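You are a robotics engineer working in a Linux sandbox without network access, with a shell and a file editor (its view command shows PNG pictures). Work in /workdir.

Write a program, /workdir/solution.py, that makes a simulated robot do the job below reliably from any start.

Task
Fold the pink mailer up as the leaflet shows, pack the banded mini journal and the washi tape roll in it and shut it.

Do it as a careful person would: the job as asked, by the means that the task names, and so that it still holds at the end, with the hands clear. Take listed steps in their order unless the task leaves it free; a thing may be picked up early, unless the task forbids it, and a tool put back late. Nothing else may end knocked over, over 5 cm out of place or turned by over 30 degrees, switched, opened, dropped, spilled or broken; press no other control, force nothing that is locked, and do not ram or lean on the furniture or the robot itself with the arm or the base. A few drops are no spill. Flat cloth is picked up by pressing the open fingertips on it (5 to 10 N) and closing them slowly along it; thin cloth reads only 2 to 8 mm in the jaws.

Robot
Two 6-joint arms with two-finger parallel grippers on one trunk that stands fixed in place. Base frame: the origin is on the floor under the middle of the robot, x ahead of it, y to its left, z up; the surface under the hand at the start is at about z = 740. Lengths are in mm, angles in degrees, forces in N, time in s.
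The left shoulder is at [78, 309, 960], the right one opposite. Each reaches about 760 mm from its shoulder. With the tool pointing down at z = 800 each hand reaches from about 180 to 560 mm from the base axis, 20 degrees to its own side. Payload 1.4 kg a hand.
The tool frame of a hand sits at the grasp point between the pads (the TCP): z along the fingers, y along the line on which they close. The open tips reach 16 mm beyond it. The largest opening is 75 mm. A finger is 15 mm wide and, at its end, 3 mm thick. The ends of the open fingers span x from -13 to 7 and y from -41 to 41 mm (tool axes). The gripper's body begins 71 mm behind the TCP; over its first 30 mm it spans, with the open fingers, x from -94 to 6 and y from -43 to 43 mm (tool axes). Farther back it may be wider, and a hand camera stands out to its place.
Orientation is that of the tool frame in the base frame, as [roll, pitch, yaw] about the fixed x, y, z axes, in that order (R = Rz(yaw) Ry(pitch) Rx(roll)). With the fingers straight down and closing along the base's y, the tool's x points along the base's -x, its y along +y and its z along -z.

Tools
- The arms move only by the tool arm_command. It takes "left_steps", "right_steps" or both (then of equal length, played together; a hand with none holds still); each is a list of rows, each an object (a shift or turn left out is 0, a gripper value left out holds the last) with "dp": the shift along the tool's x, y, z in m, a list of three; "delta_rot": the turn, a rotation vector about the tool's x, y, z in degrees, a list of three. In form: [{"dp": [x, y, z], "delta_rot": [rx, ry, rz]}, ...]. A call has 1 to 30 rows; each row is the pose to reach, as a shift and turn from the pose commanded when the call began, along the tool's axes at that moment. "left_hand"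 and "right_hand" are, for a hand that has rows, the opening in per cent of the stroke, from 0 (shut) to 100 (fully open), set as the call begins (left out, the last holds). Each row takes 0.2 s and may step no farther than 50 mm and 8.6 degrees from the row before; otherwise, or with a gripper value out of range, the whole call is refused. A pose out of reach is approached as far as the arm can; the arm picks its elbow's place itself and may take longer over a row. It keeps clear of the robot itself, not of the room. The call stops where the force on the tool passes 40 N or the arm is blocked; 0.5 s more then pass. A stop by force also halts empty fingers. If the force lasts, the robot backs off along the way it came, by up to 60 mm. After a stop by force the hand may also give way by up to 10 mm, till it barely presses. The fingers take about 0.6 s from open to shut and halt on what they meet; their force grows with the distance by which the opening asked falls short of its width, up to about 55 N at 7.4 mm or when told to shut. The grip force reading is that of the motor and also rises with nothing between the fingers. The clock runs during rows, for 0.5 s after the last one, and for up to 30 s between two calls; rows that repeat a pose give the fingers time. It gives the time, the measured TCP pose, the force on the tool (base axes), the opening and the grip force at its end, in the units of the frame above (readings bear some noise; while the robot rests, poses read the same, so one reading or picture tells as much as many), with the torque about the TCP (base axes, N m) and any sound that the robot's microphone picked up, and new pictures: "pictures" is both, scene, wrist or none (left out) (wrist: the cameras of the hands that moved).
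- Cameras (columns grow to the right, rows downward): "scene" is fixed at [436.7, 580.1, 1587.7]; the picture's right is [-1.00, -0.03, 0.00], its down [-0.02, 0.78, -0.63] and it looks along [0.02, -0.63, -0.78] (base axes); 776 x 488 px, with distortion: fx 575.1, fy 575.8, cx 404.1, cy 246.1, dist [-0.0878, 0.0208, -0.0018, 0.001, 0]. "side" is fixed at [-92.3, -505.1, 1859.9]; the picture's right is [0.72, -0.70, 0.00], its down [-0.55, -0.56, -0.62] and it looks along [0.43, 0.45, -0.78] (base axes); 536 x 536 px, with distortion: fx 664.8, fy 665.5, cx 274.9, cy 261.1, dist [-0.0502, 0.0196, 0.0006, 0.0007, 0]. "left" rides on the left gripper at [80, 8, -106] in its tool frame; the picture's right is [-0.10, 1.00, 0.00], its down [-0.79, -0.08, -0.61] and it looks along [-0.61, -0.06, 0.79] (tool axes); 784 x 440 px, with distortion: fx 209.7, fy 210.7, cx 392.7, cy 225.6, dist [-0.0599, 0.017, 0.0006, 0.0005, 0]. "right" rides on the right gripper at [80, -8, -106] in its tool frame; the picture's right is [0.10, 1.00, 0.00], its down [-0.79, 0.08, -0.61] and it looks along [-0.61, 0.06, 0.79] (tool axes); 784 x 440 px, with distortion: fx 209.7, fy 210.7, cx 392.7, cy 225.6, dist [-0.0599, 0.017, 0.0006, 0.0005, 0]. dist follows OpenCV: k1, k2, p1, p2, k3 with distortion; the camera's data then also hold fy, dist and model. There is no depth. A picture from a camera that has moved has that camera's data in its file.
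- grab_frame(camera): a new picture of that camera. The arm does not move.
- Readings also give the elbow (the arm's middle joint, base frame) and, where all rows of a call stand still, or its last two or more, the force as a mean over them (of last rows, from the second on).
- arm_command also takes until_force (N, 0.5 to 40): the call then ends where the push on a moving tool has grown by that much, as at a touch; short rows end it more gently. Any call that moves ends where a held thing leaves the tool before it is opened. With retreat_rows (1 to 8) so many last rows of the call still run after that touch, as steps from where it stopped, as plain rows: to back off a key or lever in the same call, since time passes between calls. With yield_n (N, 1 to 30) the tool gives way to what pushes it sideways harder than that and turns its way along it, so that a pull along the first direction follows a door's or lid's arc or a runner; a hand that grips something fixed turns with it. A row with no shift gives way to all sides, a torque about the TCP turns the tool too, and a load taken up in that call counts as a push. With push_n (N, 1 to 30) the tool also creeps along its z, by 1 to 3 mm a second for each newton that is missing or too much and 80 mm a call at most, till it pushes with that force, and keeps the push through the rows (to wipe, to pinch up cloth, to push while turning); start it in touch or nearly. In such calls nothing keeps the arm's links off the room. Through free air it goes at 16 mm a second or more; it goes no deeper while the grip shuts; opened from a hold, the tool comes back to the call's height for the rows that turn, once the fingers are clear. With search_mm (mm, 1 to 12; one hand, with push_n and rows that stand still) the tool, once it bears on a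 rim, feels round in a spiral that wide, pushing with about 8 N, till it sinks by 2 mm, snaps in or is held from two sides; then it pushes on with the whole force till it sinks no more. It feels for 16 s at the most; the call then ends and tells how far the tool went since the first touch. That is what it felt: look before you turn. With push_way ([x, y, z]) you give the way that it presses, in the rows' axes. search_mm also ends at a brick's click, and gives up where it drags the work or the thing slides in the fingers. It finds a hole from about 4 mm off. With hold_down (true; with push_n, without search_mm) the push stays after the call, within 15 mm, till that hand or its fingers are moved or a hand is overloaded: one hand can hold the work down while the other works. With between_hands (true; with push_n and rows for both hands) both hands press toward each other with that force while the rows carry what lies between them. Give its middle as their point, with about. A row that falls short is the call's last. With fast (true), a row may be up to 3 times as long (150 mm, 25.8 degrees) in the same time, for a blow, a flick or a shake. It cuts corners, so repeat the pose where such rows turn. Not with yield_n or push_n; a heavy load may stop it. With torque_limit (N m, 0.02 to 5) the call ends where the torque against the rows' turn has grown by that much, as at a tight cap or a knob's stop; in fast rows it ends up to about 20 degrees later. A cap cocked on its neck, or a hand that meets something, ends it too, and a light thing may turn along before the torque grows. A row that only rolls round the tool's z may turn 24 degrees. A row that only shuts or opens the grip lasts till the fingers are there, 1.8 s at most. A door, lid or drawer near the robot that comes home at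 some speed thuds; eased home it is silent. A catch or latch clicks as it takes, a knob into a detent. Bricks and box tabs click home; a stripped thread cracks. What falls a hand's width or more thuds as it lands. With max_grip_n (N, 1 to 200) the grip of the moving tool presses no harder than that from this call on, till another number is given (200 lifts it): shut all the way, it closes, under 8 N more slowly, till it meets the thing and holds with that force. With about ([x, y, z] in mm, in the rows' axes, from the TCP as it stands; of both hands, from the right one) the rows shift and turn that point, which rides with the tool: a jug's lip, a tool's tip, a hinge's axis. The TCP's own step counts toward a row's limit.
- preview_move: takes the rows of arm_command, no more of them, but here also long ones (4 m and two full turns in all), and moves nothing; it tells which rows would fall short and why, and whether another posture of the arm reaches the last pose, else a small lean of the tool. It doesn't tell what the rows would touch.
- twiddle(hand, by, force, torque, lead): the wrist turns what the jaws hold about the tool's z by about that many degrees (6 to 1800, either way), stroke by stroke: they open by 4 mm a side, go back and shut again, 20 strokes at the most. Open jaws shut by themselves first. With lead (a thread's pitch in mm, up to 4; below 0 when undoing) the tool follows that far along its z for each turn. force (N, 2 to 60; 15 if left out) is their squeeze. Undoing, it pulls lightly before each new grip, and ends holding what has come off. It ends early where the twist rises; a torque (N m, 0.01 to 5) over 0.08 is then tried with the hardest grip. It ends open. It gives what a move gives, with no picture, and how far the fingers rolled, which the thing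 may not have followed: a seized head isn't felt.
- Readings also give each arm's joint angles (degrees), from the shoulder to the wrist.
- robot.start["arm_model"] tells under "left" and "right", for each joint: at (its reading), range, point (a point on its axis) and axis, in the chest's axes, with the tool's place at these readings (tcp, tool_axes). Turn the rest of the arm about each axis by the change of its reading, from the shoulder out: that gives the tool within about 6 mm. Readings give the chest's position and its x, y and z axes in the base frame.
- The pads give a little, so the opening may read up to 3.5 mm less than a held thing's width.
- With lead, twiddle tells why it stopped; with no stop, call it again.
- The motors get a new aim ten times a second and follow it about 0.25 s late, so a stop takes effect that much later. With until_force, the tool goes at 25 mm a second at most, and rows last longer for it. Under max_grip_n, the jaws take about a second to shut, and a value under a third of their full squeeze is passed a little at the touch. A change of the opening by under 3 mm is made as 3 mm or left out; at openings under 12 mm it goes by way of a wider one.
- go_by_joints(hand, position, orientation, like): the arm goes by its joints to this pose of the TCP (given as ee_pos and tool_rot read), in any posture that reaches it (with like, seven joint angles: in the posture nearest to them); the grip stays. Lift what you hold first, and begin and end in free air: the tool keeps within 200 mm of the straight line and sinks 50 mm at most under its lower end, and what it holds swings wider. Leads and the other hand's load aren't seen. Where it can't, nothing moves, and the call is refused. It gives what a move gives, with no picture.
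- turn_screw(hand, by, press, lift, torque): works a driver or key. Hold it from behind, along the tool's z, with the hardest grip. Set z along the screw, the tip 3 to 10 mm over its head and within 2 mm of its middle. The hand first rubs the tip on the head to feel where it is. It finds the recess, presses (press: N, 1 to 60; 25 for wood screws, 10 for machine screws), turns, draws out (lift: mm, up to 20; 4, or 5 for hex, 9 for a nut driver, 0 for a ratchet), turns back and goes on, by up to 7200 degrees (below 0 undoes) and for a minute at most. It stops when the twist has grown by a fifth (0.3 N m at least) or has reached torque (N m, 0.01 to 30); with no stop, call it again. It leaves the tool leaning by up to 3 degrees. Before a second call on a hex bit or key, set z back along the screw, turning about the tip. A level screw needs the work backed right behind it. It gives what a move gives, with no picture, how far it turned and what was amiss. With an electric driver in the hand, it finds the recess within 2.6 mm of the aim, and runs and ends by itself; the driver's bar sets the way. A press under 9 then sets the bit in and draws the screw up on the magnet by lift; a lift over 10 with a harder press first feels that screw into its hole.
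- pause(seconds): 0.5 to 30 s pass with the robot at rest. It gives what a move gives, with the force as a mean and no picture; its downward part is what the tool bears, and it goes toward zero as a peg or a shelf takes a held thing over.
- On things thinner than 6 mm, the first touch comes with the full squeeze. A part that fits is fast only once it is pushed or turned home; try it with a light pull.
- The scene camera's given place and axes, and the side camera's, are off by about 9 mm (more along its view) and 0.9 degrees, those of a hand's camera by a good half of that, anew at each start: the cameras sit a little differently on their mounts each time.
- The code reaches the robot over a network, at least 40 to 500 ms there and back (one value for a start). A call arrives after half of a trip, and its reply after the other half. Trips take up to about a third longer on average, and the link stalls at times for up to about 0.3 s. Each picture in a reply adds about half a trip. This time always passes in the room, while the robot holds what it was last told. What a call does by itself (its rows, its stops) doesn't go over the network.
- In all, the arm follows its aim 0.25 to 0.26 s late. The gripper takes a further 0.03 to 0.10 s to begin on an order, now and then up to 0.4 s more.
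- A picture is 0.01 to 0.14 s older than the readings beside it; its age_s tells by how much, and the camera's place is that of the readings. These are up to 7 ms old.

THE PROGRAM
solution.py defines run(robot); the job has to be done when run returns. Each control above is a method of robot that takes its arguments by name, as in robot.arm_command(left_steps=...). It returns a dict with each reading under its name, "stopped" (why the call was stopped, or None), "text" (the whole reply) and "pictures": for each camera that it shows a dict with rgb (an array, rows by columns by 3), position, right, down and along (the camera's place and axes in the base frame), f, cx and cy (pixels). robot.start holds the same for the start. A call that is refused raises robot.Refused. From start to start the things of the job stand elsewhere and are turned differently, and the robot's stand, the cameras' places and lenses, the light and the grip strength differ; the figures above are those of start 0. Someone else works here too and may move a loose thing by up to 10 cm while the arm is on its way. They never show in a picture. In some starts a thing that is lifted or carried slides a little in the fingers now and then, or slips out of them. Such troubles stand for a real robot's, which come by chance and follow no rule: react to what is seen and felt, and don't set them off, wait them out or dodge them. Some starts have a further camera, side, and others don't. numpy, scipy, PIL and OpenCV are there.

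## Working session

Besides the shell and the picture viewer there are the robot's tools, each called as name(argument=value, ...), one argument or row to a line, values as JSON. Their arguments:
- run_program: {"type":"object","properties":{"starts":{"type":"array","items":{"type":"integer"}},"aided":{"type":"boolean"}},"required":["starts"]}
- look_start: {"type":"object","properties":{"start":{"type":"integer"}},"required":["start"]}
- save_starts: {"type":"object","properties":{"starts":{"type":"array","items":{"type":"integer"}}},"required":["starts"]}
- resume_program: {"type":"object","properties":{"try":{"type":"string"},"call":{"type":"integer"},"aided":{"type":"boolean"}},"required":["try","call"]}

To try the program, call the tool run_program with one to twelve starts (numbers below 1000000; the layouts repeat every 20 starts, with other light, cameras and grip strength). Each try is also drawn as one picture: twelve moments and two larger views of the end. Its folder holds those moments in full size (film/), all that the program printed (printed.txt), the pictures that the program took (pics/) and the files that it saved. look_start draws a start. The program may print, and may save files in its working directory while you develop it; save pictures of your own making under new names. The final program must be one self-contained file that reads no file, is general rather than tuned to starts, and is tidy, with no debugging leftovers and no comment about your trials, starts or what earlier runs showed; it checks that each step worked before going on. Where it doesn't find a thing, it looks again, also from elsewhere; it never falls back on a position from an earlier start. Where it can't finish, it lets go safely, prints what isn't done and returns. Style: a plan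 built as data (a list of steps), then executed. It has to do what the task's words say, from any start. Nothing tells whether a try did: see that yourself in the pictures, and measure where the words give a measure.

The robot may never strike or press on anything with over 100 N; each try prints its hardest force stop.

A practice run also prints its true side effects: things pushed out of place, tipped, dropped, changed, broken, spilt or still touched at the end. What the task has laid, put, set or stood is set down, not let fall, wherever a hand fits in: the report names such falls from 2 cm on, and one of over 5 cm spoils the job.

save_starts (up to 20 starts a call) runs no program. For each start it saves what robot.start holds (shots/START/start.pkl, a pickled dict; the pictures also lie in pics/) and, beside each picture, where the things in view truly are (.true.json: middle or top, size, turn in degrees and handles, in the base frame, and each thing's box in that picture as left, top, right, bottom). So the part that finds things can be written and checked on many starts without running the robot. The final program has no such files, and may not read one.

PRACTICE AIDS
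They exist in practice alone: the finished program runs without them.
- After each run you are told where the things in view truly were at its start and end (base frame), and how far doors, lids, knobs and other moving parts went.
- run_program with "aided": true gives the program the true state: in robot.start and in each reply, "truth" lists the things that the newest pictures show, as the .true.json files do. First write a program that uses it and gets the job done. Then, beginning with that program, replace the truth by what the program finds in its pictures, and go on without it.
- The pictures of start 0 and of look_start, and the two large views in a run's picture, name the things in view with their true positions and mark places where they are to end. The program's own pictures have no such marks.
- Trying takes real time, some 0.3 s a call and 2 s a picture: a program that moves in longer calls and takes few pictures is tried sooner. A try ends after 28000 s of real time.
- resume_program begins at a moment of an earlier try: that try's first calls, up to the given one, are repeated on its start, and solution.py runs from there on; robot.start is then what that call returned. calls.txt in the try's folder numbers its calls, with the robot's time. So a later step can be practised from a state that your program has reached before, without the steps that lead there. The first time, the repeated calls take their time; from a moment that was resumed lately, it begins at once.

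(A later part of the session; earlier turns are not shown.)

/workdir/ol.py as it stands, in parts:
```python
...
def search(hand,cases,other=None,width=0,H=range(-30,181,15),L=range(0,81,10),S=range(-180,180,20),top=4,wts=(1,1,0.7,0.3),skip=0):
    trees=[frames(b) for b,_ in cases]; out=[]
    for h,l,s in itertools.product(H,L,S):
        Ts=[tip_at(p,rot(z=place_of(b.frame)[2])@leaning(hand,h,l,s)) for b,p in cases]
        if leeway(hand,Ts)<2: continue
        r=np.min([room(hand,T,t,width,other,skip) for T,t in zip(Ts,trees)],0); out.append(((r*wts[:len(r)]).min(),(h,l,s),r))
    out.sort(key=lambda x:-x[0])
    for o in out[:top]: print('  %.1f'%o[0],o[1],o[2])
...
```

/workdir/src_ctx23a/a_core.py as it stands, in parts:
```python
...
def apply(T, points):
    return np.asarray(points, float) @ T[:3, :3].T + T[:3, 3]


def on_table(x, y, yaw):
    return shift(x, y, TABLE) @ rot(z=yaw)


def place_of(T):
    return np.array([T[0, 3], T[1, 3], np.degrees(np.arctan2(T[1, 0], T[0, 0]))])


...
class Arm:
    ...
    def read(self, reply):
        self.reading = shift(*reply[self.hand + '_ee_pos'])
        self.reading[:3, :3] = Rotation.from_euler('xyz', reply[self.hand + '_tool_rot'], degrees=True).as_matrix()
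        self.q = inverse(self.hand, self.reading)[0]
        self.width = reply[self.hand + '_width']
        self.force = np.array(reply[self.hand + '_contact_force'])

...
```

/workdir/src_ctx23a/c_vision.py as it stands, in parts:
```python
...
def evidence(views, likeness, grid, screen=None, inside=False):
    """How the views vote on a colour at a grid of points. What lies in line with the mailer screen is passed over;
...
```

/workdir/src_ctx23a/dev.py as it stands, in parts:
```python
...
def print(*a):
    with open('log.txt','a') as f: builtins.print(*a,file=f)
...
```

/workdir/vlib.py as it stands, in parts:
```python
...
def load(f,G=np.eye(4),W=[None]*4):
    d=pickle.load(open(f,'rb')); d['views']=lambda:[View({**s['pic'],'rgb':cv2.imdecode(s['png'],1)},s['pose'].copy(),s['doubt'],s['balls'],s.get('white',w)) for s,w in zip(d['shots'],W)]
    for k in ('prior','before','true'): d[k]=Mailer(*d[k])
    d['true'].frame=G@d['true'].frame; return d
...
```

```bash
cd /workdir && sed -n 1701,2266p solution.py | cut -c1-230 | head -c 29500
```

```text
            point[2] = max(point[2], TABLE + 13)
            turn = rot(z=place_of(self.box.frame)[2]) @ leaning(hand, *[np.interp(angle, angles, row) for row in turns])
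            return pushing(self.swung(hand, tip_at(point, turn) @ shift(x=4)), C[:3, :3] @ polar(0, force, angle + 90))

        self.approach(hand, lambda: self.swung(hand, back_off(finger(-30, 45)[0], 25)), 0)
        self.go(hand, finger(-30, 45), speed=60)
        self.rig.settle(hand, 2)
        for sweep in ((0, 20, 40, 60, 85), [110], [goal - 10], [goal]):
            self.go(hand, *[finger(angle, force=1.5) for angle in sweep], speed=50)
            require(self.rig.learn_lag(hand, 0.6) < 20, 'the %s is caught' % name)
        self.rig.wait(15)
        self.rig[hand].relax()
        self.go(hand, *[finger(a) for a in (120, 100, 85, 65)], finger(50, 45), back_off(finger(45, 55)[0], 40), speed=70)
        self.box = self.box.folded({name: 82})

    def take_lid(self, hand):
        """Take the lid by its corner, and draw the back wall upright by it."""
        name, grip = LID_GRIP
        straight = self.box.folded({'back': 88, 'lid': 0})
        T = straight.panel(name) @ grip
        opened = shift(*apply(self.box.panel(name) @ grip, TIP - [0, 0, 30]) - apply(T, TIP - [0, 0, 30])) @ T
        self.reach(hand, back_off(opened, 60), 62)
        self.rig.settle(hand, 2)
        self.go(hand, opened, speed=60)
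        self.go(hand, opened, pushing(T, down(2)), width=0, max_grip_n=200, dwell=3, speed=60)
        require(self.rig[hand].width > 1, 'the left hand missed the lid')
        self.box, self.grips[hand] = straight, LID_GRIP
        self.look()

    def steady_back(self, hand, *place):
        """Hold the back wall upright, and the mailer down, by the lid."""
        self.take_lid(hand)
        self.bring(self.stand(self.box.folded({'back': 89, 'lid': 9}), *place), press=-1, speed=60)
        self.bring(self.box, press=7)

    def right_front(self):
        """Push the front wall upright; it stays close to that."""
        def finger(angle, force=0, off=4):
            P = self.box.folded({'front': angle}).panel('front')
            turn = rot(z=place_of(self.box.frame)[2]) @ leaning('right', 45, 25, 50)
            return pushing(tip_at(apply(P, (-45, 45, -off)), turn), P[:3, 2] * force)

        start = self.box.angles['front']
        self.reach('right', finger(start, off=20)[0], 0)
        self.rig.settle('right', 2)
        self.go('right', finger(85, 0.5), finger(96, 0.5), speed=25, dwell=2)
        self.go('right', finger(start, off=12), speed=20)
        self.go('right', shift(z=20) @ finger(start, off=42)[0])
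        self.box = self.box.folded({'front': 85})

    def roll_wall(self, hand):
        """Roll a side's inner wall over the ears and squeeze it till its tab clicks into the slot."""
        self.clicks_before.setdefault(hand, self.rig.clicks)
        for attempt in range(3):
            if hand + ' inner' in locked(self.box):
                self.reach(hand, SideFlap(self.box, hand).jaws((-16.5, 75), 90, 26, ahead=28)[0], 26)
                self.rig.settle(hand)
                self.go(hand, SideFlap(self.box, hand).jaws((-16.5, 16), 90, 26), speed=50)
            else:
                self.roll_over(hand)
            self.seat_tab(hand)
            self.box = self.box.folded({**rolled(hand), 'front': 88})
            self.look(hand)
            self.check_wall(hand, hand + ' inner' in locked(self.box), 'sprang back')
            self.press_wall(hand)
            if hand in self.fast_sides():
                return
        raise Trouble('the %s wall did not click home' % hand)

    def roll_over(self, hand):
        """With a finger on either side of the half raised flap, bring the outer wall upright and the inner one down inside it."""
        def ready():
            slant = sum(self.box.angles[hand + part] for part in (' outer', ' top', ' inner'))
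            (pose, _), width = SideFlap(self.box, hand).astride(55, 70, 14, 42, 20, aside=45 + 1.6 * np.clip(105 - slant, 0, 20))
            return pose, width

        self.approach(hand, lambda: back_off(ready()[0], 35), ready()[1])
        require(self.box.angles[hand + ' outer'] > 33, 'the %s side wall has sunk' % hand)
        flap, arm = SideFlap(self.box, hand), self.rig[hand]
        self.go(hand, ready()[0], speed=60)
        self.rig.settle(hand)
        for rows in ([(55, 70, 14, 42, 20, 1, 20), (57, 70, 14, 42, 20, 1), (70, 70, 14, 42, 20, 1)],
                     [(80, 70, 14, 42, 20, 1), (86, 70, 16, 41, 20, 1)]):
            self.go(hand, *[flap.astride(*row)[0] for row in rows], speed=50)
            require(self.rig.learn_lag(hand, 0.5) < 16, 'the %s fingers are caught on the flap' % hand)
        for row in ((82, 20, 42, 26), (90, 32, 42, 32), (92, 48, 42, 37), (92, 64, 42, 40)):
            pose, width = flap.astride(89, *row, 1)
            self.go(hand, pose, speed=30, width=width, max_grip_n=200, dwell=2)
            self.rig.learn_lag(hand, 0.4)
        arm.relax()
        self.go(hand, flap.jaws((-31, 11), 90, 33), width=33, speed=25, dwell=1)
        self.rig.learn_lag(hand, 0.6)
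        self.box = self.box.folded({**rolled(hand), hand + ' top': 76, hand + ' inner': 103})
        self.go(hand, flap.jaws((-14.5, 16), 91, 22, pinch=2), width=22, speed=15, dwell=2)
        arm.relax()

    def check_wall(self, hand, rolled_in, complaint):
        """A side wall that is not rolled in is expected to spring half open."""
        if not rolled_in and hand not in self.fast_sides():
            self.box = self.box.folded({hand + ' outer': 55, hand + ' top': 55, hand + ' inner': 55})
            raise Trouble('the %s wall %s' % (hand, complaint))

    def press_wall(self, hand):
        """Push a rolled wall all the way down from above; if its top pries the fingertips apart, again with them shut."""
        def finger(height):
            return SideFlap(self.box, hand).jaws((-4.5 - width / 2, height), 90, width, ahead=15)[0]

        for width in (3, 0):
            self.go(hand, finger(72), width=width, speed=40, dwell=3)
            self.rig.settle(hand, 1)
            self.go(hand, finger(58), self.bearing_down(hand, finger(59), 16.5), speed=14, dwell=3)
            pried = self.rig[hand].width > width + 1.5
            self.go(hand, finger(61), width=18 if pried else width, speed=50, dwell=3 * pried)
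            self.go(hand, finger(90), speed=50)
            if not pried:
                break

    def seat_tab(self, hand):
        """Pinch the foot of a rolled wall over its slot and stroke it down; with no click, once more in a lighter pinch."""
        flap, arm = SideFlap(self.box, hand), self.rig[hand]

        def pinch(height, force, pinch=0):
            return flap.jaws((-8, height), 91, 9, (0, -force), pinch=pinch)

        for widths in ((5, 11, 8), (12.5, 9)):
            for width in widths:
                self.go(hand, pinch(17, 2, 2), width=width, speed=15, dwell=3)
            self.check_wall(hand, 7.5 < arm.width < widths[-1] + 5, 'did not close on its ears')
            self.go(hand, pinch(16, 6, 7), pinch(12, 13.5, 7), speed=15, dwell=3)
            self.go(hand, pinch(12, 2, 2), speed=30)
            if hand in self.fast_sides():
                break
        middle = apply(inv(flap.frame) @ arm.pose, TIP - [0, 0, 26])[1]
        self.box = Mailer(shift(*flap.frame[:3, 1] * (middle + 3.2)) @ self.box.frame, self.box.angles)
        flap = SideFlap(self.box, hand)
        self.go(hand, flap.jaws((-16.5, 14), 90, 26), width=26, speed=60, dwell=1)
        self.go(hand, flap.jaws((-16.5, 68), 90, 26, ahead=28), speed=50)

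    def take_flap(self, hand):
        """Take a side flap by its inner wall."""
        if hand in self.grips:
            return
        if self.box.corners_of(hand + ' inner')[:, 2].max() > TABLE + 30:
            self.bite(hand, *flap_grip(hand), 30)
        else:
            self.scoop(hand)

    def crease_flap(self, hand):
        self.take_flap(hand)
        self.break_top(hand)

    def twist_wall(self, wall):
        """With an ear in the right hand, bend its wall far over; the left hand turns the rest of the mailer against it."""
        ear, (before, lean, skew, stance, after) = 'right %s ear' % wall, TWISTS[wall]
        way = [self.stand(self.box, *place) for place in before]
        way[-1] = way[-1].toward(self.stand(self.box, *after[0]), max(0, self.box.angles[wall] / 86))
        if wall == 'back':
            self.bring(self.box.placed(*place_of(self.box.frame), 20))
        self.bring(*way)
        self.look()
        slip = np.linalg.norm(gap(self.grips['left'][1], flap_grip('left')[1])[3:])
        require(slip < 9, 'the mailer slid in the fingers')
        self.bite('right', *ear_grip('right', wall, lean), 55, skew)
        self.bring(self.box.folded({wall: 160, ear: -8}).placed(*stance))
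        self.rig.wait(22)
        self.bring(*[self.stand(self.box.folded({wall: 86, ear: 0}), *place) for place in after])
        self.let_go('right')

    def prepare_wall(self, hand):
        creased = self.box.angles[hand + ' top'] > 32
        self.take_flap(hand)
        if not creased:
            self.break_top(hand)
        self.lift_wall(hand)

    def roll_right_wall(self):
        self.right_front()
        self.roll_wall('right')

    def take_front(self, hand):
        self.bite(hand, *FRONT_GRIP, 34)

    def fetch(self, *place):
        """Unless the mailer is at this place, slide it there by its front wall, or by its lid if that is in the hand."""
        off = gap(self.box.frame, self.stand(self.box, *place).frame)
        if np.linalg.norm(off[:2]) < 25 and abs(off[5]) < 7 or self.box.angles['lid'] > 30:
            return
        if 'left' not in self.grips or self.grips['left'][0] != 'lid':
            self.change_hold((Job.take_front, 'left'))
        self.park('right')
        self.bring(self.stand(self.box, *place), press=-1)
        self.look()
        self.rig.learn_lag('left')
        self.bring(self.stand(self.box, *place), press=-1)
        self.rig['left'].relax(0.3)
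        self.bring(self.box, press=4)

    def lean_lid(self, hand):
        """Push the lid back a little, so that its wing is out of a side flap's way."""
        def finger(angle, off, force=0):
            P = self.box.folded({'lid': angle}).panel('lid')
            turn = rot(z=place_of(self.box.frame)[2]) @ leaning(hand, 31, 40, -52)
            return pushing(tip_at(apply(P, (68 * SIDE[hand], 85, off)), turn), P[:3, 2] * -force)

        rest = self.box.angles['lid']
        self.reach(hand, finger(rest, 25)[0], 0)
        self.go(hand, finger(rest, 8), finger(-12, 3, 1), speed=50)
        self.rig.learn_lag(hand, 0.6)
        self.go(hand, finger(-18, 3, 1), speed=30, dwell=5)
        self.go(hand, finger(rest, 25), speed=50)
        self.box = self.box.folded({'lid': -5})
        self.look(hand)
        require(self.box.angles['back'] + self.box.angles['lid'] < 94, 'the lid still leans over the floor')

    def seek_item(self, name, views, middle, span):
        """How clearly the views show an item near middle, and the frame under it."""
        found, off_mailer = [], self.obstacles([])
        for face, base in product(ITEMS[name].faces, (4, 0)):
            score, frame = PATTERNS[face].seek(views, 16 + base, middle, span, self.box)
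            if (self.room(frame[:3, 3], ['board']) < 0) == (base > 0) and off_mailer(frame[:3, 3]) > 18:
                found.append((score, shift(z=base) @ frame))
        return max(found, key=lambda row: row[0], default=(0, frame))

    def grasp(self, name, frame):
        """The pose in which the right hand takes an item most easily."""
        item, things = ITEMS[name], self.obstacles(['leaflet'])

        def pose(turn, lean, skew):
            return frame @ rot(z=turn) @ tip_at((0, -item.offset, 4), leaning('right', skew, lean))

        def ease(way):
            poses = [shift(z=z) @ pose(*way) for z in (0, 45)]
            q = inverse('right', np.array(poses))[0]
            room = self.rig.clearance('right', q, things)[:, [0, 2, 3]].min()
            return min(8, leeway('right', poses)) + min(10, room) / 3 - abs(way[1] - 29) / 10 - abs(way[2]) / 4 - abs(q[0, 5]) / 100

        return pose(*max(product(item.turns, (36, 29, 22, 15), item.skews), key=ease))

    def pick(self, name):
        item = ITEMS[name]
        middle = self.fixtures['board'][:2, 3]
        frame = self.spot(name, lambda views: self.seek_item(name, views, middle, 200), middle, 90)
        for _ in range(4):
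            self.reach('right', shift(z=45) @ self.grasp(name, frame), STROKE)
            self.go('right', self.rig['right'].aim)
            score, seen = self.seek_item(name, self.eyes.views(), frame[:2, 3], 30)
            require(score > 0, 'the %s is no longer there' % name)
            T, frame = self.grasp(name, seen), seen
            if np.linalg.norm(gap(shift(z=45) @ T, self.rig['right'].aim)) < 25:
                break
        self.go('right', shift(z=45) @ T, shift(z=20) @ T, speed=70)
        self.rig.settle('right', 1)
        self.go('right', T, speed=25)
        self.go('right', T, width=0, max_grip_n=item.squeeze, dwell=7)
        self.taken = T
        self.check_item(name)
        self.go('right', shift(z=35) @ T, speed=70)
        self.check_item(name)

    def pack(self, name):
        """Set an item down on the floor; it is carried low, and the hand leans to the front, away from the lid."""
        hand, item, arm = 'right', ITEMS[name], self.rig['right']

        def over(height, x=item.place):
            return self.level() @ tip_at((x, -19 - height / 20, CARD + 4 + height), leaning(hand, 0, 29))

        def carry(*poses, speed):
            self.check_item(name)
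            require(self.go(hand, *poses, speed=speed), 'the arm was stopped with the %s in its hand' % name)
            self.check_item(name)

        if self.packed(name):
            return
        self.pick(name)
        self.approach(hand, lambda: over(40, 162))
        carry(over(40, 155), over(74, 140), over(74), over(45), speed=100)
        self.rig.settle(hand)
        carry(over(12), speed=50)
        self.rig.settle(hand, 1)
        carry(over(-1), over(-1), speed=14)
        self.taken = None
        self.go(hand, over(0), width=item.width + 7, dwell=3)
        self.go(hand, over(75), shift(z=15) @ back_off(over(75), 30), speed=60)
        require(self.packed(name), 'the %s is not to be seen in the mailer' % name)

    def check_item(self, name):
        require(abs(self.rig['right'].width - ITEMS[name].width) < 3.5, 'the %s is not fast in the hand' % name)

    def packed(self, name):
        """Whether the item is seen to lie in the mailer."""
        grid = apply(self.level(), np.mgrid[-72:73:2, -44:45:2, 19:20][..., 0].transpose(1, 2, 0))
        area = 4 * np.sum(evidence(self.eyes.views(), ITEMS[name].colour, grid, self.box, inside=True) > 0)
        return area > ITEMS[name].area

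    def pin_contents(self, hand, *turn):
        self.pin(hand, (-12, -10, CARD + 16), leaning(hand, *turn), 15)

    def fold_wing(self, hand, goal=158):
        """Sweep a wing round, nearly onto the lid, with the shut fingers; the upright lid comes along a little."""
        s, name, arm, rest = SIDE[hand], hand + ' wing', self.rig[hand], self.box.angles['lid']

        def finger(angle, radius=40, force=0):
            C = self.box.folded({'lid': np.interp(angle, (-25, 40, 70, 120), (rest, 12, 11, 3)) if force or angle < 0 else 3}).hinge(name)
            turn = rot(z=place_of(self.box.frame)[2]) @ leaning(hand, *[np.interp(angle, (0, 80, 155), row) for row in WING_SWEEPS[hand]])
            point = apply(C, polar(-s * 48, radius, angle) - polar(0, 5, angle + 90))
            return pushing(self.swung(hand, tip_at(point, turn) @ shift(x=4)), C[:3, :3] @ polar(0, force, angle + 90))

        self.approach(hand, lambda: self.swung(hand, back_off(finger(-25, 45)[0], 25)), 0)
        self.go(hand, finger(-25, 45), speed=60)
        self.rig.settle(hand, 2)
        for angle in (0, 20, 40, 55, 70, 88, 110, 135, goal - 10, goal):
            self.go(hand, finger(angle, force=2), speed=60)
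            require(self.rig.learn_lag(hand, 0.6) < 20, 'the %s is caught' % name)
        self.rig.wait(22)
        arm.relax()
        self.go(hand, *[finger(a) for a in (135, 115, 95, 75)], finger(65, 50), back_off(finger(65, 55)[0], 40), speed=70)
        self.box = self.box.folded({name: 90, 'lid': 3})

    def bend_tuck(self, hand, goal=122):
        """Bend the tuck flap in the jaws as far as the wrist turns, and then on with one finger."""
        (name, grip), arm = TUCK_GRIP, self.rig[hand]

        def finger(angle, width, force):
            P = self.box.folded({'lid': 2, name: angle}).panel(name)
            turn = self.box.hinge(name) @ upright(np.interp(angle, (80, 130), (74, 66)), 40, 1)
            turn[:3, 3] = 0
            drag = (60 - force * (32 + 100 * cos(angle))) / (100 * sin(angle)) if force else 0
            return pushing(tip_at(apply(P, (35, 32, -1.5)), turn, -width / 2), P[:3, :3] @ (0, drag, force), TIP - [0, width / 2, 0])

        if self.box.angles['lid'] > 18:
            return self.crimp_tuck(hand)
        self.bite(hand, name, grip, 40, min(18, 70 - self.box.angles[name]), 32)
        for angle, force in ((25, 4), (50, 3.5), (78, 2.5)):
            self.box = self.box.folded({name: max(angle, self.box.angles[name])})
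            T = self.box.panel(name) @ grip
            self.go(hand, pushing(T, self.box.panel('lid')[:3, 2] * -force, apply(inv(T), self.box.panel(name)[:3, 3])), speed=50)
        self.grips.pop(hand)
        for angle, width, force in ((80, 3, 4), (84, 9, 6), (90, 16, 6), (98, 26, 5.5), (goal, 28, 5)):
            self.go(hand, finger(angle, width, force), width=width, speed=40)
        self.insist(hand, self.box.folded({name: goal}).panel(name)[:3, 2])
        self.rig.wait(4)
        self.go(hand, finger(90, 28, 3), finger(60, 28, 0), back_off(finger(52, 28, 0)[0], 50), speed=50)
        self.box = self.box.folded({name: 70})

    def crimp_tuck(self, hand):
        """Bend the tuck flap of a half shut lid anew, between a fingertip on the lid and a pad against the flap's edge."""
        def jaws(lid, flap, up=0, width=None):
            rear = on_lid('lid', 78, lid)
            _, y, z = rear - on_lid('flap', 51.5, lid, flap)
            width = width or np.sqrt(y * y + z * z - 13 ** 2)
            turn = upright(90 + np.degrees(np.arctan2(z, y) + np.arcsin(13 / np.hypot(y, z))), 46, 1)
            return self.level() @ shift(z=up) @ tip_at(rear, turn, -width / 2), width

        self.approach(hand, lambda: jaws(self.box.angles['lid'], self.box.angles['flap'], 32, STROKE)[0], STROKE)
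        lid, flap = self.box.angles['lid'], self.box.angles['flap']
        self.go(hand, jaws(lid, flap, 8, STROKE)[0], speed=40)
        self.rig.settle(hand, 1)
        self.go(hand, jaws(max(lid, 50), flap, 0, STROKE)[0], speed=30, dwell=1)
        for angles in ((52, max(flap, 58)), (50, 72), (46, 86), (40, 100), (34, 112), (28, 124), (24, 134)):
            pose, width = jaws(*angles)
            self.go(hand, pose, width=width, max_grip_n=20, speed=30, dwell=2)
        self.rig.wait(10)
        self.go(hand, jaws(36, 85, 0, STROKE)[0], width=STROKE, max_grip_n=200, speed=40, dwell=1)
        self.go(hand, jaws(36, 85, 40, STROKE)[0], speed=50)
        self.box = self.box.folded({'lid': 40, 'flap': 76})
        self.look(hand)

    def shut_lid(self, hand):
        """With a fingertip on the tuck flap and one on the lid, lead the flap in behind the front wall and press the lid down."""
        if self.box.angles['lid'] > 18 and self.box.angles['flap'] < 66:
            self.crimp_tuck(hand)
        arm = self.rig[hand]

        def jaws(point, tilt, across, force, lean=46):
            return pushing(self.level() @ tip_at(point, upright(90 + tilt, lean, 1), across), self.level()[:3, :3] @ force, TIP + [0, across, 0])

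        def astride(lid, flap, off=0):
            """The fingers balance both creases. A lid that has been shut before is slack, and the mailer then gives way a little."""
            rest = self.box.angles
            slack, lid = rest['lid'] > 18, max(lid, rest['lid'] + 4 * (not off))
            on_flap = 0 if off else min(5, 1 + (flap - rest['flap']) / 10)
            behind = 0 if off else np.interp(flap, (96, 114), (0, 2.5 if slack else 5.5))
            tilt = max(-12, lid + flap / 2 - 90)
            width = (35 * sin(flap) + FACE * (1 - cos(flap))) / cos(lid - tilt) + np.clip((118 - flap) / 3, 1, 8)
            point = on_lid('flap', 35, lid, flap) + polar(0, off, lid + flap) + (0, 5 * (slack and flap > 110), 0)
            force = -polar(0, on_flap, lid + flap) - polar(0, behind, lid)
            return jaws(point, tilt, width / 2, force, np.interp(lid, (8, 33), (54, 46))), width

        def on_top(lid, tilt, width, force, off=0):
            return jaws(on_lid('lid', 67, lid) + (0, 0, off), tilt, -width / 2, down(force))

        def ready(off=8):
            return astride(-90, self.box.angles['flap'], off)

        self.approach(hand, lambda: shift(z=20) @ ready()[0][0], ready()[1])
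        self.go(hand, ready()[0], speed=40)
        self.rig.settle(hand, 1)
        for row in ((0, 72), (8, 84), (10, 96), (14, 106), (22, 114), (33, 119), (44, 120), (54, 120), (62, 120), (70, 119)):
            if row[1] > self.box.angles['flap']:
                pose, width = astride(*row)
                self.go(hand, pose, width=width, max_grip_n=200, speed=35)
                self.rig.learn_lag(hand, 0.5)
        arm.relax(0.5)
        for row in ((71, 30, 44, 3.5), (75, 12, 56, 4.5), (84, 0, 62, 5)):
            self.go(hand, on_top(*row), width=row[2], speed=25)
        arm.relax()
        self.go(hand, on_top(92, 0, 62, 10), speed=14, dwell=2)
        self.rig.wait(20)
        self.box = self.box.folded({'lid': 90, 'flap': 90})
        self.go(hand, on_top(90, 0, 62, 0), on_top(90, 0, 62, 0, 50), speed=40)

    def press_lid(self, hand):
        """Press the lid home near its front edge."""
        self.pin(hand, (10, -28, WALL + CARD), leaning(hand, 60, 30), 12)
        self.rig.wait(15)
        proud = apply(inv(self.level()) @ self.rig[hand].pose, TIP)[2] - WALL - CARD
        self.unpin(hand)
        self.box = self.box.folded({'lid': 90, 'flap': 90})
        require(proud < 7, 'something keeps the lid from shutting')

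    def wait_clear(self):
        self.rig.wait(20)

    def change_hold(self, hold):
        """End the present hold, park the free hands and take up the new one."""
        old, self.hold = self.hold, hold
        if old and old[1] in self.grips:
            self.let_go(old[1])
        elif old and old[1] in self.pins:
            self.unpin(old[1])
        for hand in HANDS:
            if hand not in self.grips and not (hold and hand == hold[1]):
                self.park(hand)
        if hold:
            if old:
                self.look()
            hold[0](self, *hold[1:])

    def withdraw(self, hand):
        """Stop pressing, open the jaws a little if they hold something, and draw the fingers out."""
        arm = self.rig[hand]
        arm.relax()
        T = arm.pose
        if hand not in self.grips and self.clear(hand):
            return
        self.go(hand, T, speed=60)
        self.go(hand, T, width=min(STROKE, arm.width + 15 * (arm.width > 1)), max_grip_n=200, dwell=2)
        self.draw_back(hand)
        self.grips.pop(hand, None)
        self.pins.discard(hand)

    def regroup(self):
        """After trouble: put down what is held, take both hands away and look."""
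        if self.taken is not None and self.rig['right'].width > 10:
            self.reach('right', shift(z=35) @ self.taken)
            self.go('right', shift(z=10) @ self.taken, speed=60)
            self.go('right', self.taken, speed=14)
            self.withdraw('right')
        self.taken = None
        for hand in [hand for hand in self.grips if self.rig[hand].width <= 1 or hand == 'right']:
            self.withdraw(hand)
        if self.grips:
            with suppress(Trouble):
                self.look()
            place = place_of(self.box.frame) if self.pins or self.grips['left'][0] != 'left inner' else (368, 205, -93)
            with suppress(Trouble):
                self.bring(self.stand(self.box, *place), speed=60)
        for hand in sorted(HANDS, key=lambda hand: hand in self.pins):
            self.withdraw(hand)
        self.hold = None
        if self.eyes.calibrated:
            with suppress(Trouble):
                self.look()
            self.change_hold(None)
            self.look()


# ---------------------------------------------------------------- the plan
# A step's place is how the mailer is brought to where the hands can work on it, and its hold how one hand keeps it
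# there. Place, hold and action are each a method of Job with its arguments. folds are the least angles that the
# creases must be seen to have afterwards; a tab counts as 1 once it has clicked.

Step = namedtuple('Step', 'title place hold action folds')

LINED_UP = Job.line_up,
ON_THE_LEFT = Job.fetch, 378, 205, -89
IN_THE_MIDDLE = Job.fetch, 405, 92, -88

BY_FLAP = Job.take_flap, 'left'
BY_LID = Job.steady_back, 'left', 378, 200, -88
FLAT_ON_TABLE = Job.pin_floor, 'right', *SCOOP_PIN
LEFT_ON_FLOOR = Job.pin_floor, 'left', -30, -21, 45
RIGHT_ON_FLOOR = Job.pin_floor, 'right', 33, -15, 57, 37
LEFT_ON_WALL = Job.pin_wall, 'left'
LEFT_ON_CONTENTS = Job.pin_contents, 'left', 68, 30, 31
RIGHT_ON_CONTENTS = Job.pin_contents, 'right', 80, 41, 29

PLAN = [
    Step('find the mailer', None, None, (Job.survey,), {}),
    Step('lift a side flap to carry it by', LINED_UP, FLAT_ON_TABLE, (Job.crease_flap, 'left'), {'left top': 32}),
    Step('fold up the back wall', None, BY_FLAP, (Job.twist_wall, 'back'), {'back': 58}),
    Step('fold up the front wall', None, BY_FLAP, (Job.twist_wall, 'front'), {'front': 66}),
    Step('fold in the right back ear', ON_THE_LEFT, LEFT_ON_FLOOR, (Job.poke_ear, 'right', 'back'), {'right back ear': 68}),
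    Step('fold in the right front ear', ON_THE_LEFT, LEFT_ON_FLOOR, (Job.poke_ear, 'right', 'front'), {'right front ear': 68}),
    Step('crease the right side wall', ON_THE_LEFT, LEFT_ON_FLOOR, (Job.prepare_wall, 'right'), {'right top': 30, 'right outer': 10}),
    Step('stand the right side wall', ON_THE_LEFT, LEFT_ON_FLOOR, (Job.stand_wall, 'right'), {'right outer': 36}),
    Step('roll the right inner wall in', None, BY_LID, (Job.roll_right_wall,), {'right tab': 1}),
    Step('lean the lid back', IN_THE_MIDDLE, RIGHT_ON_FLOOR, (Job.lean_lid, 'left'), {}),
    Step('fold in the left back ear', IN_THE_MIDDLE, RIGHT_ON_FLOOR, (Job.poke_ear, 'left', 'back'), {'left back ear': 68}),
    Step('fold in the left front ear', IN_THE_MIDDLE, RIGHT_ON_FLOOR, (Job.poke_ear, 'left', 'front'), {'left front ear': 68}),
    Step('crease the left side wall', IN_THE_MIDDLE, RIGHT_ON_FLOOR, (Job.prepare_wall, 'left'), {'left outer': 10}),
    Step('stand the left side wall', IN_THE_MIDDLE, RIGHT_ON_FLOOR, (Job.stand_wall, 'left'), {'left outer': 36}),
    Step('roll the left inner wall in', IN_THE_MIDDLE, RIGHT_ON_FLOOR, (Job.roll_wall, 'left'), {'left tab': 1}),
    Step('pack the washi tape', IN_THE_MIDDLE, None, (Job.pack, 'tape'), {}),
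    Step('pack the journal', IN_THE_MIDDLE, None, (Job.pack, 'journal'), {}),
    Step('fold the left lid wing', IN_THE_MIDDLE, RIGHT_ON_CONTENTS, (Job.fold_wing, 'left'), {'left wing': 80}),
    Step('fold the right lid wing', IN_THE_MIDDLE, LEFT_ON_CONTENTS, (Job.fold_wing, 'right'), {'right wing': 80}),
    Step('fold the tuck flap', IN_THE_MIDDLE, LEFT_ON_WALL, (Job.bend_tuck, 'right'), {'flap': 52}),
    Step('shut the lid', IN_THE_MIDDLE, LEFT_ON_WALL, (Job.shut_lid, 'right'), {'lid': 74}),
    Step('press the lid home', None, None, (Job.press_lid, 'right'), {'lid': 84}),
    Step('see that it stays shut', None, None, (Job.wait_clear,), {'lid': 84}),
]
ATTEMPTS = 4


def shortfall(job, step):
    """The creases that are not folded as far as the step asks."""
    state = {**job.box.angles, **{side + ' tab': side in job.fast_sides() for side in HANDS}}
    return [name for name, least in step.folds.items() if state[name] < least]


def perform(job, step):
    if step.place:
        step.place[0](job, *step.place[1:])
    if step.hold != job.hold:
        job.change_hold(step.hold)
    step.action[0](job, *step.action[1:])
    job.look()
    require(not shortfall(job, step), 'not folded far enough: ' + ', '.join(shortfall(job, step)))


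def execute(job, plan):
    """Do the steps in turn. After trouble, go back to any whose folds have sprung open. Gives the steps that are not done."""
    waiting, troubles, upset, mishaps = list(plan), Counter(), False, (Trouble, job.rig.robot.Refused)
    while waiting and max(troubles.values(), default=0) < ATTEMPTS:
        try:
            if upset:
                job.regroup()
                recent = plan[max(0, plan.index(waiting[0]) - 4):-1]
                waiting = [step for step in recent if (shortfall(job, step) if step.folds else step in waiting)] + plan[-1:]
            upset = False
            perform(job, waiting[0])
            waiting = [step for step in plan[plan.index(waiting[0]) + 1:] if step in waiting or shortfall(job, step)]
        except mishaps as trouble:
            
```

```bash
cd /workdir && sed -n 2252,2266p solution.py; cat src/dev.py | head -60
```

```text
            perform(job, waiting[0])
            waiting = [step for step in plan[plan.index(waiting[0]) + 1:] if step in waiting or shortfall(job, step)]
        except mishaps as trouble:
            print('%s: %s' % (waiting[0].title, trouble))
            troubles[waiting[0].title] += 1
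            upset = True
    if upset:
        with suppress(*mishaps):
            job.regroup()
    return waiting


def run(robot):
    undone = execute(Job(robot), PLAN)
    print('Not done: ' + '; '.join(step.title for step in undone) if undone else 'The mailer is folded, packed and shut.')


# ---------------------------------------------------------------- development only
import pickle, os, sys, time, builtins, traceback
np.set_printoptions(precision=1, suppress=True, linewidth=200)
def print(*a):
    with open('log.txt','a') as f: builtins.print(*a,file=f)
def things(r):
    t=r.get('truth')
    if isinstance(t,dict): t=t.get('things',t)
    return {x['name']:x for x in t or []}
def tname(n):
    return 'pink mailer '+{'front':'front wall','back':'back wall','lid':'lid','flap':'tuck flap'}.get(n,n.replace('wing','lid wing').replace('outer','outer wall').replace('inner','inner wall').replace('top','wall top'))
def short(n): return ''.join(w[0] for w in n.split()) if ' ' in n else n
def true_box(t,box):
    from scipy.optimize import least_squares
    known=[n for n in CREASES if tname(n) in t]; ang={n:t[tname(n)]['now'] if n in known else box.angles[n] for n in CREASES}
    free=[n for n in CREASES if n not in known]
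    def make(x): return Mailer(nudged(box.frame,x[:6]),{**ang,**{n:ang[n]+v for n,v in zip(free,x[6:])}})
    def res(x):
        M=make(x); P=M.panels(); r=[0.02*x]
        if 'pink mailer' in t: r.append(apply(M.frame,[0,0,1.5])-t['pink mailer']['centre']-[0,0,0.3])
        for n in known:
            c=t[tname(n)]; H=P[n]; p=np.array(c['pivot'])-H[:3,3]+[0,0,0.3]; ax=np.array(c['axis'])
            r+=[(p@H[:3,1:3])*0.7,60*np.cross(ax,H[:3,0])]
        return np.concatenate(r)
    return make(least_squares(res,np.zeros(6+len(free)),diff_step=None,x_scale=1,max_nfev=6).x),known
class Spy:
    def __init__(s,robot,n=0): s.r=robot; s.n=n; s.start=robot.start; s.Refused=robot.Refused; s.truth={}
    def __getattr__(s,k):
        def f(**a):
            r=getattr(s.r,k)(**a); s.n+=1
            if k=='grab_frame': s.truth.update(things(r))
            if r.get('stopped'):
                h='left' if 'left hand' in r['stopped'] else 'right'; print(s.n,'STOP',r['stopped'][:70] if 'left the tool' in r['stopped'] else (r['stopped'][:260],r[h+'_ee_pos'],r[h+'_contact_force'],r[h+'_joint angles']))
            for l in r['text'].split('\n'):
                if 'out of reach' in l:
                    h=l.split()[0]; print(s.n,'!! out of reach',h,l[l.find('(row'):][:90],r.get(h+'_ee_pos'),r.get(h+'_tool_rot'))
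                elif 'sound' in l or 'heard' in l: print(s.n,'!!',l[:150])
            return r
        return f
def pack_view(v): return dict(pic={**{k:x for k,x in v.picture.items() if k!='rgb'}},png=cv2.imencode('.png',v.picture['rgb'])[1],pose=v.pose.copy(),doubt=v.doubt,balls=v.balls,white=v.white)
PEEK=''; CHEAT=True; TRACE=[]
SHORT={'find the mailer': 'survey', 'lift a side flap to carry it by': 'scoop1', 'fold up the back wall': 'back', 'fold up the front wall': 'front', 'fold in the right back ear': 'rbe', 'fold in the right front ear': 'rfe', 'crease the right side wall': 'scoop2', 'stand the right side wall': 'stand', 'roll the right inner wall in': 'roll', 'lean the lid back': 'lean', 'fold in the left back ear': 'lbe', 'fold in the left front ear': 'lfe', 'crease the left side wall': 'lift', 'stand the left side wall': 'stand2', 'roll the left inner wall in': 'roll2', 'pack the washi tape': 'pack1', 'pack the journal': 'pack2', 'fold the left lid wing': 'wing1', 'fold the right lid wing': 'wing2', 'fold the tuck flap': 'bend', 'shut the lid': 'shut', 'press the lid home': 'press', 'see that it stays shut': 'end'}
PLAN=[p._replace(title=SHORT.get(p.title,p.title)) for p in PLAN]
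class DevJob(Job):
    def __init__(s,robot,state=None):
        if state: Eyes.__init__=lambda e,rig: setattr(e,'rig',rig)
        Job.__init__(s,Spy(robot)); s.gauge=np.eye(4); s.step=''; s.hold=None; s.cheats=0
        if state:
            d=pickle.load(open('/workdir/runs/%s/st_%d.pkl'%state,'rb')); s.rig.robot.n=state[1]
            for h in HANDS: s.rig[h].agreed=True; s.rig[h].__dict__.update(d[h])
            s.box=s.seen=Mailer(d['frame'],d['angles']); s.__dict__.update(d['more']); s.rig.clicks=d.get('clicks',0); s.eyes.__dict__.update(d['eyes'])
        raw=s.eyes.views
        def views(*a,**k):
            s.rig.robot.truth={}; V=raw(*a,**k); s.shots=[pack_view(v) for v in V]; return V
        s.eyes.views=views
    def mark(s,tag=''):
        n=s.rig.robot.n; d={h:s.rig[h].__dict__ for h in HANDS}
        d.update(clicks=s.rig.clicks,frame=s.box.frame,angles=s.box.angles,more={k:v for k,v in s.__dict__.items() if k not in ('rig','box','seen','eyes','shots','hold')}|{'hold':s.hold and (s.hold[0].__name__,)+s.hold[1:]},eyes={k:v for k,v in s.eyes.__dict__.items() if k not in ('rig','views')})
```

```bash
cd /workdir; grep -n 'MARK' runs/150_start96/log.txt | sed -n 15,19p; sed -n 60,108p src/dev.py | cut -c1-200
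```

```text
173:MARK 505 roll2 t=763 [403  96 -90   0   0   0] front=88 back=89 lfe=90 lbe=90 lo=90 lt=93 li=86 rfe=90 rbe=90 ro=90 rt=93 ri=86
182:MARK 550 pack1 t=809 [401  93 -90   0   0  -2] front=88 back=89 lfe=90 lbe=90 lo=90 lt=93 li=86 rfe=90 rbe=90 ro=90 rt=93 ri=86
191:MARK 593 pack2 t=849 [402  94 -90   0   0  -1] front=88 back=90 lfe=90 lbe=90 lo=90 lt=93 li=86 rfe=90 rbe=90 ro=90 rt=93 ri=86
206:MARK 625 wing1 t=905 [401  95 -90   0   0  -1] front=89 back=90 lid=-2 lfe=90 lbe=90 lw=88 lo=90 lt=93 li=86 rfe=90 rbe=90 ro=90 rt=93 ri=86
222:MARK 662 wing2 t=973 [402  94 -90   0   0  -1] front=90 back=90 lid=-2 lfe=90 lbe=90 lw=88 lo=90 lt=93 li=86 rfe=90 rbe=90 rw=92 ro=90 rt=93 ri=86
        d.update(clicks=s.rig.clicks,frame=s.box.frame,angles=s.box.angles,more={k:v for k,v in s.__dict__.items() if k not in ('rig','box','seen','eyes','shots','hold')}|{'hold':s.hold and (s.hold[0]
        pickle.dump(d,open('st_%d.pkl'%n,'wb')); print('MARK',n,tag,'t=%.0f'%s.rig.reply['time'],s.box.stance().round().astype(int),' '.join('%s=%.0f'%(short(n),a) for n,a in s.box.angles.items() if a
    def true(s):
        M,known=true_box(s.rig.robot.truth,Mailer(inv(s.gauge)@s.box.frame,s.box.angles)); return Mailer(s.gauge@M.frame,M.angles),known
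    def diff(s,M,known,all=None,least=2.5):
        o=['%s%s%.0f%s'%(short(n),'=' if n in known else '~',M.angles[n],'' if all else '(%.0f)'%s.box.angles[n]) for n in (all or CREASES) if all or abs(M.angles[n]-s.box.angles[n])>=least]
        d=gap(np.eye(4),inv(s.box.frame)@M.frame)
        if np.abs(d).max()>=1.5: o.append('off %s'%d.round().astype(int))
        return o,d
    def peek(s,tag='',hand=None,cam='scene',all=None):
        o=[]
        if PEEK=='all' or s.step in PEEK.split():
            s.rig.robot.truth={}
            for c in cam.split(): s.rig.robot.grab_frame(camera=c)
            o=s.diff(*s.true(),all)[0]
        for h in (hand or '').split():
            a=s.rig[h]; R=s.box.frame[:3,:3].T
            o.append('| err %s F %s w %.1f'%(R@(apply(a.pose,TIP)-apply(a.aim,TIP)),R@a.force,a.width))
        print(' ',s.rig.robot.n,tag,' '.join(o))
    def survey(s):
        Job.survey(s)
        if s.rig.robot.truth:
            s.gauge=np.eye(4); M=true_box(s.rig.robot.truth,s.box)[0]; M=true_box(s.rig.robot.truth,M)[0].placed(*place_of(M.frame)); s.gauge=s.box.frame@inv(M.frame); print('  gauge',place_of(s.box.f
    def look(s,hand=None):
        prior,before,grips=s.box,s.seen,dict(s.grips)
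        try: Job.look(s,hand)
        except Trouble: s.note(prior,before,grips,hand,'LOST'); raise
        s.note(prior,before,grips,hand,'JUMP %s'%(place_of(s.box.frame)-place_of(prior.frame)) if np.linalg.norm(gap(prior.frame,s.box.frame))>25 else '')
    def note(s,prior,before,grips,hand,tag):
        if not s.rig.robot.truth: return
        M,known=s.true(); o,d=s.diff(M,known,least=4); n=s.rig.robot.n
        pickle.dump(dict(shots=s.shots,prior=(prior.frame,prior.angles),before=(before.frame,before.angles),true=(M.frame,M.angles),known=known,held=bool(grips),grip=next((s.rig[h].pose for h in grips
        e={k:np.linalg.norm(M.corners_of(k)-s.box.corners_of(k),axis=1).max() for k in known+['floor']}; k=max(e,key=e.get); far=e['floor']>5
        print(' ',n,'look %.0f %s'%(e[k],short(k)),' '.join(o),tag,'CHEAT'*bool(CHEAT and e[k]>7))
        if CHEAT and e[k]>7:
            s.cheats+=1; s.box=Mailer(M.frame if far else s.box.frame,M.angles)
            if not s.grips: s.box=s.box.placed(*place_of(s.box.frame))
            s.seen=s.box; s.grips={h:(k,inv(s.box.panel(k))@s.rig[h].pose) for h,(k,_) in s.grips.items()}
def play(robot,state=None,first=None,last=None):
    j=DevJob(robot,state); names=[p.title for p in PLAN]; t0=time.time(); j.troubles=[]
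    i0=names.index(first) if first else 0; i1=names.index(last)+1 if last else len(PLAN)
    if isinstance(j.hold,tuple): j.hold=(getattr(Job,j.hold[0]),)+j.hold[1:]
    plan=[p._replace(action=(DevJob.survey,)) if p.title=='survey' else p for p in PLAN[i0:i1]]
    try:
        SETUP(j); left=execute(j,plan); t=j.rig.robot.truth; pickle.dump(TRACE,open('trace.pkl','wb'))
        builtins.print('LEFT '+left[0].title if left else 'done',j.troubles,j.cheats,'cheats',j.rig.clicks,'clicks %.0fs'%(time.time()-t0))
    except Exception as e:
        print(traceback.format_exc()[-900:]); builtins.print('CRASH',j.step,j.rig.robot.n,repr(e)[:80]); j.eyes.views()
def SETUP(j): pass
```

```bash
cd /workdir && cat vlib.py | head -30; cat sv.py | head -20; ls runs/150_start96 | head -30 | tr '\n' ' '; sed -n 180,192p runs/150_start96/log.txt | cut -c1-150; ls -d runs/14[0-9]_* runs/150_* | wc -l
```

```text
import pickle,json,glob,time,sys
for _f in ('a_core','b_model','c_vision','c2_eyes'): exec(open('/workdir/src/%s.py'%_f).read())
np.set_printoptions(precision=2, suppress=True, linewidth=200)
def draw(view,box,scale=2,reach=4):
    im=cv2.resize(view.picture['rgb'][...,::-1].copy(),None,fx=scale,fy=scale,interpolation=cv2.INTER_CUBIC)
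    i,P,uv,n,o=view.edges(box); off,cl=view.match(uv,n,o,reach)
    for p,a,b,c in zip(uv,o,off,cl):
        good=c>0.3 and abs(b)<1.5
        cv2.circle(im,tuple(np.round((p+.5)*scale-.5).astype(int).tolist()),2 if scale>1 else 1,((0,200,0) if a else (255,160,0)) if good else ((0,0,255) if a else (0,220,255)),-1)
    return im,uv
def crop(im,uv,scale=2,m=25):
    if not len(uv): return im[:50,:50]
    lo=np.maximum(uv.min(0)-m,0)*scale; hi=(uv.max(0)+m)*scale; return im[int(lo[1]):int(hi[1]),int(lo[0]):int(hi[0])]
def sheet(ims,path,W=1560):
    rows=[[]]
    for im in ims:
        if sum(i.shape[1] for i in rows[-1])+im.shape[1]>W and rows[-1]: rows.append([])
        rows[-1].append(im)
    out=[]
    for r in rows:
        H=max(i.shape[0] for i in r); x=np.hstack([np.pad(i,((0,H-i.shape[0]),(0,4),(0,0))) for i in r])[:,:W]; out.append(np.pad(x,((0,4),(0,W-x.shape[1]),(0,0))))
    cv2.imwrite(path,np.vstack(out))
def load(f,G=np.eye(4),W=[None]*4):
    d=pickle.load(open(f,'rb')); d['views']=lambda:[View({**s['pic'],'rgb':cv2.imdecode(s['png'],1)},s['pose'].copy(),s['doubt'],s['balls'],s.get('white',w)) for s,w in zip(d['shots'],W)]
    for k in ('prior','before','true'): d[k]=Mailer(*d[k])
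    d['true'].frame=G@d['true'].frame; return d
def short(n): return ''.join(w[0] for w in n.split()) if ' ' in n else n
def looks(run):
    fs=sorted(glob.glob('/workdir/runs/%s/look_*.pkl'%run)); G=np.eye(4)
    if run.startswith('116') or run.startswith('115'):
# sv.py RUN LOOK [scale]: crops of the saved look
import sys
exec(open('/workdir/vlib.py').read())
d=load('/workdir/runs/%s/look_%04d.pkl'%(sys.argv[1],int(sys.argv[2]))); ims=[]
print(' '.join('%s=%.0f'%(short(n),d['true'].angles[n]) for n in d['known']))
for v in d['views']():
    uv=v.project(d['true'].corners()); uv=np.clip(uv,0,v.size); lo=np.maximum(uv.min(0)-15,0).astype(int); hi=(uv.max(0)+15).astype(int)
    im=v.picture['rgb'][lo[1]:hi[1],lo[0]:hi[0],::-1]; k=min(600/im.shape[1],430/im.shape[0]); ims.append(cv2.resize(im,None,fx=k,fy=k,interpolation=cv2.INTER_CUBIC))
sheet(ims,'/workdir/v/m.png',1230)
calls.txt film film.png log.txt look_0072.pkl look_0080.pkl look_0086.pkl look_0095.pkl look_0101.pkl look_0113.pkl look_0119.pkl look_0127.pkl look_0139.pkl look_0160.pkl look_0166.pkl look_0172.pkl look_0177.pkl look_0188.pkl look_0193.pkl look_0198.pkl look_0210.pkl look_0216.pkl look_0221.pkl look_0228.pkl look_0240.pkl look_0245.pkl look_0259.pkl look_0264.pkl look_0275.pkl look_0299.pkl   packed? tape 324
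  550 look 3 ro   
MARK 550 pack1 t=809 [401  93 -90   0   0  -2] front=88 back=89 lfe=90 lbe=90 lo=90 lt=93 li=86 rfe=90 rbe=90 ro=90 rt=93 ri=86
  packed? journal 384
  spot journal 2.47 [ 410.5 -136.7 -137.5]
  hover 2.37 [ 413.  -139.7 -140.5]
  gripped journal 52.2
  577 look 3 ro off [ 0 -2 -2  0  0 -1]  
  583 down | err [-0.   0.5  1.1] F [ 0.2  0.5 -0.3] w 52.2
  packed? journal 2876
  593 look 3 rw off [ 0 -2 -1  0  0  0]  
MARK 593 pack2 t=849 [402  94 -90   0   0  -1] front=88 back=90 lfe=90 lbe=90 lo=90 lt=93 li=86 rfe=90 rbe=90 ro=90 rt=93 ri=86
  599 look 4 rw off [-1 -2 -1  0  0  0]  
48
```

```bash
cd /workdir && cat > ord.py <<'E'
import re
exec(open('/workdir/vlib.py').read())
out=[]
for run in sorted(glob.glob('runs/14[0-9]_start*')+glob.glob('runs/150_*')):
    try: L=open(run+'/log.txt').read()
    except: continue
    m=re.search(r'MARK (\d+) pack2',L)
    if not m: continue
    n=int(m.group(1))
    try: d=load('%s/look_%04d.pkl'%(run,n))
    except Exception as e: continue
    V=d['views'](); box=d['prior']; lv=on_table(*place_of(box.frame))
    g=np.mgrid[-72:73:2,-44:45:2,19:20][...,0].transpose(1,2,0); grid=apply(lv,g)
    E=evidence(V,sky_blue,grid,box,inside=True)>0; P=evidence(V,plain,grid,box,inside=True)>0
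    L_=g[...,0]<5
    pk=re.findall(r'packed\? (\w+) (\d+)',L)
    out.append((run[5:],4*E[L_].sum(),4*E[~L_].sum(),4*P[L_].sum(),4*P[~L_].sum(),[int(a) for _,a in pk]))
for o in out: print(*o)
E
python3 ord.py | awk '{print}' | cut -c1-70 | paste - - | column -t -s$'\t' | head -30
```

```text
bash: column: command not found
```

```bash
cd /workdir && python3 ord.py | sed 's/_start/:/' | cut -c1-70 | paste - - | head -30
```

```text
140:61 0 552 2824 312 [0, 492, 608, 3284]	140:63 4 464 2808 152 [0, 300, 352, 3076]
140:64 36 536 2940 220 [0, 568, 576, 3192]	140:65 0 368 2672 380 [0, 276, 584, 3124]
140:66 0 356 2516 396 [0, 300, 736, 3100]	140:67 8 432 2604 376 [0, 384, 628, 3156]
140:68 0 276 2520 268 [0, 316, 492, 2928]	140:70 0 256 2880 248 [0, 136, 868, 3160]
140:73 0 452 2032 232 [0, 372, 540, 2416]	140:74 0 224 2968 444 [0, 192, 600, 3480]
140:82 0 340 2084 384 [0, 396, 788, 2676]	146:73 12 512 2164 260 [0, 420, 568, 2440]
146:75 0 388 2336 272 [0, 256, 476, 2736]	146:76 0 284 2692 336 [0, 0, 0, 0, 232, 504, 3056]
146:77 8 472 2920 356 [0, 336, 752, 3400]	146:80 0 436 2784 256 [0, 344, 596, 3200]
146:89 0 392 2136 240 [0, 344, 364, 2472]	146:92 0 348 2672 196 [0, 332, 412, 2952]
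146:99 0 156 2280 332 [0, 344, 780, 2632]	148:78 20 432 2556 232 [0, 360, 536, 2788]
148:81 0 288 2700 440 [0, 304, 480, 3168]	148:83 16 512 2864 164 [0, 276, 484, 3052]
148:84 0 364 2104 276 [0, 408, 496, 2368]	148:85 28 412 2244 160 [0, 392, 636, 2432]
148:86 0 380 2588 304 [0, 216, 400, 2920]	148:87 16 572 2700 244 [0, 436, 404, 3100]
148:88 0 264 2484 268 [0, 248, 480, 2728]	148:90 0 376 2880 600 [0, 120, 824, 3456]
148:91 0 424 2588 240 [0, 356, 460, 2780]	148:93 0 448 1820 192 [0, 324, 240, 2012]
148:94 0 252 2776 228 [0, 232, 372, 2940]	150:20 16 452 2828 268 [0, 452, 304, 3132]
150:23 0 352 2592 236 [0, 148, 460, 2872]	150:72 84 580 2712 220 [0, 564, 512, 2912]
150:80 0 396 2760 260 [0, 420, 480, 3024]	150:81 0 292 2428 340 [0, 304, 464, 2796]
150:82 0 392 2468 352 [0, 400, 620, 2756]	150:84 4 408 2152 252 [0, 392, 444, 2372]
150:89 0 388 1984 276 [0, 348, 332, 2164]	150:95 32 372 2344 324 [0, 392, 576, 2648]
150:96 0 288 2604 268 [0, 324, 384, 2876]	150:97 0 304 2796 252 [0, 260, 512, 3020]
150:98 16 388 2140 180 [0, 344, 512, 2376]	
```

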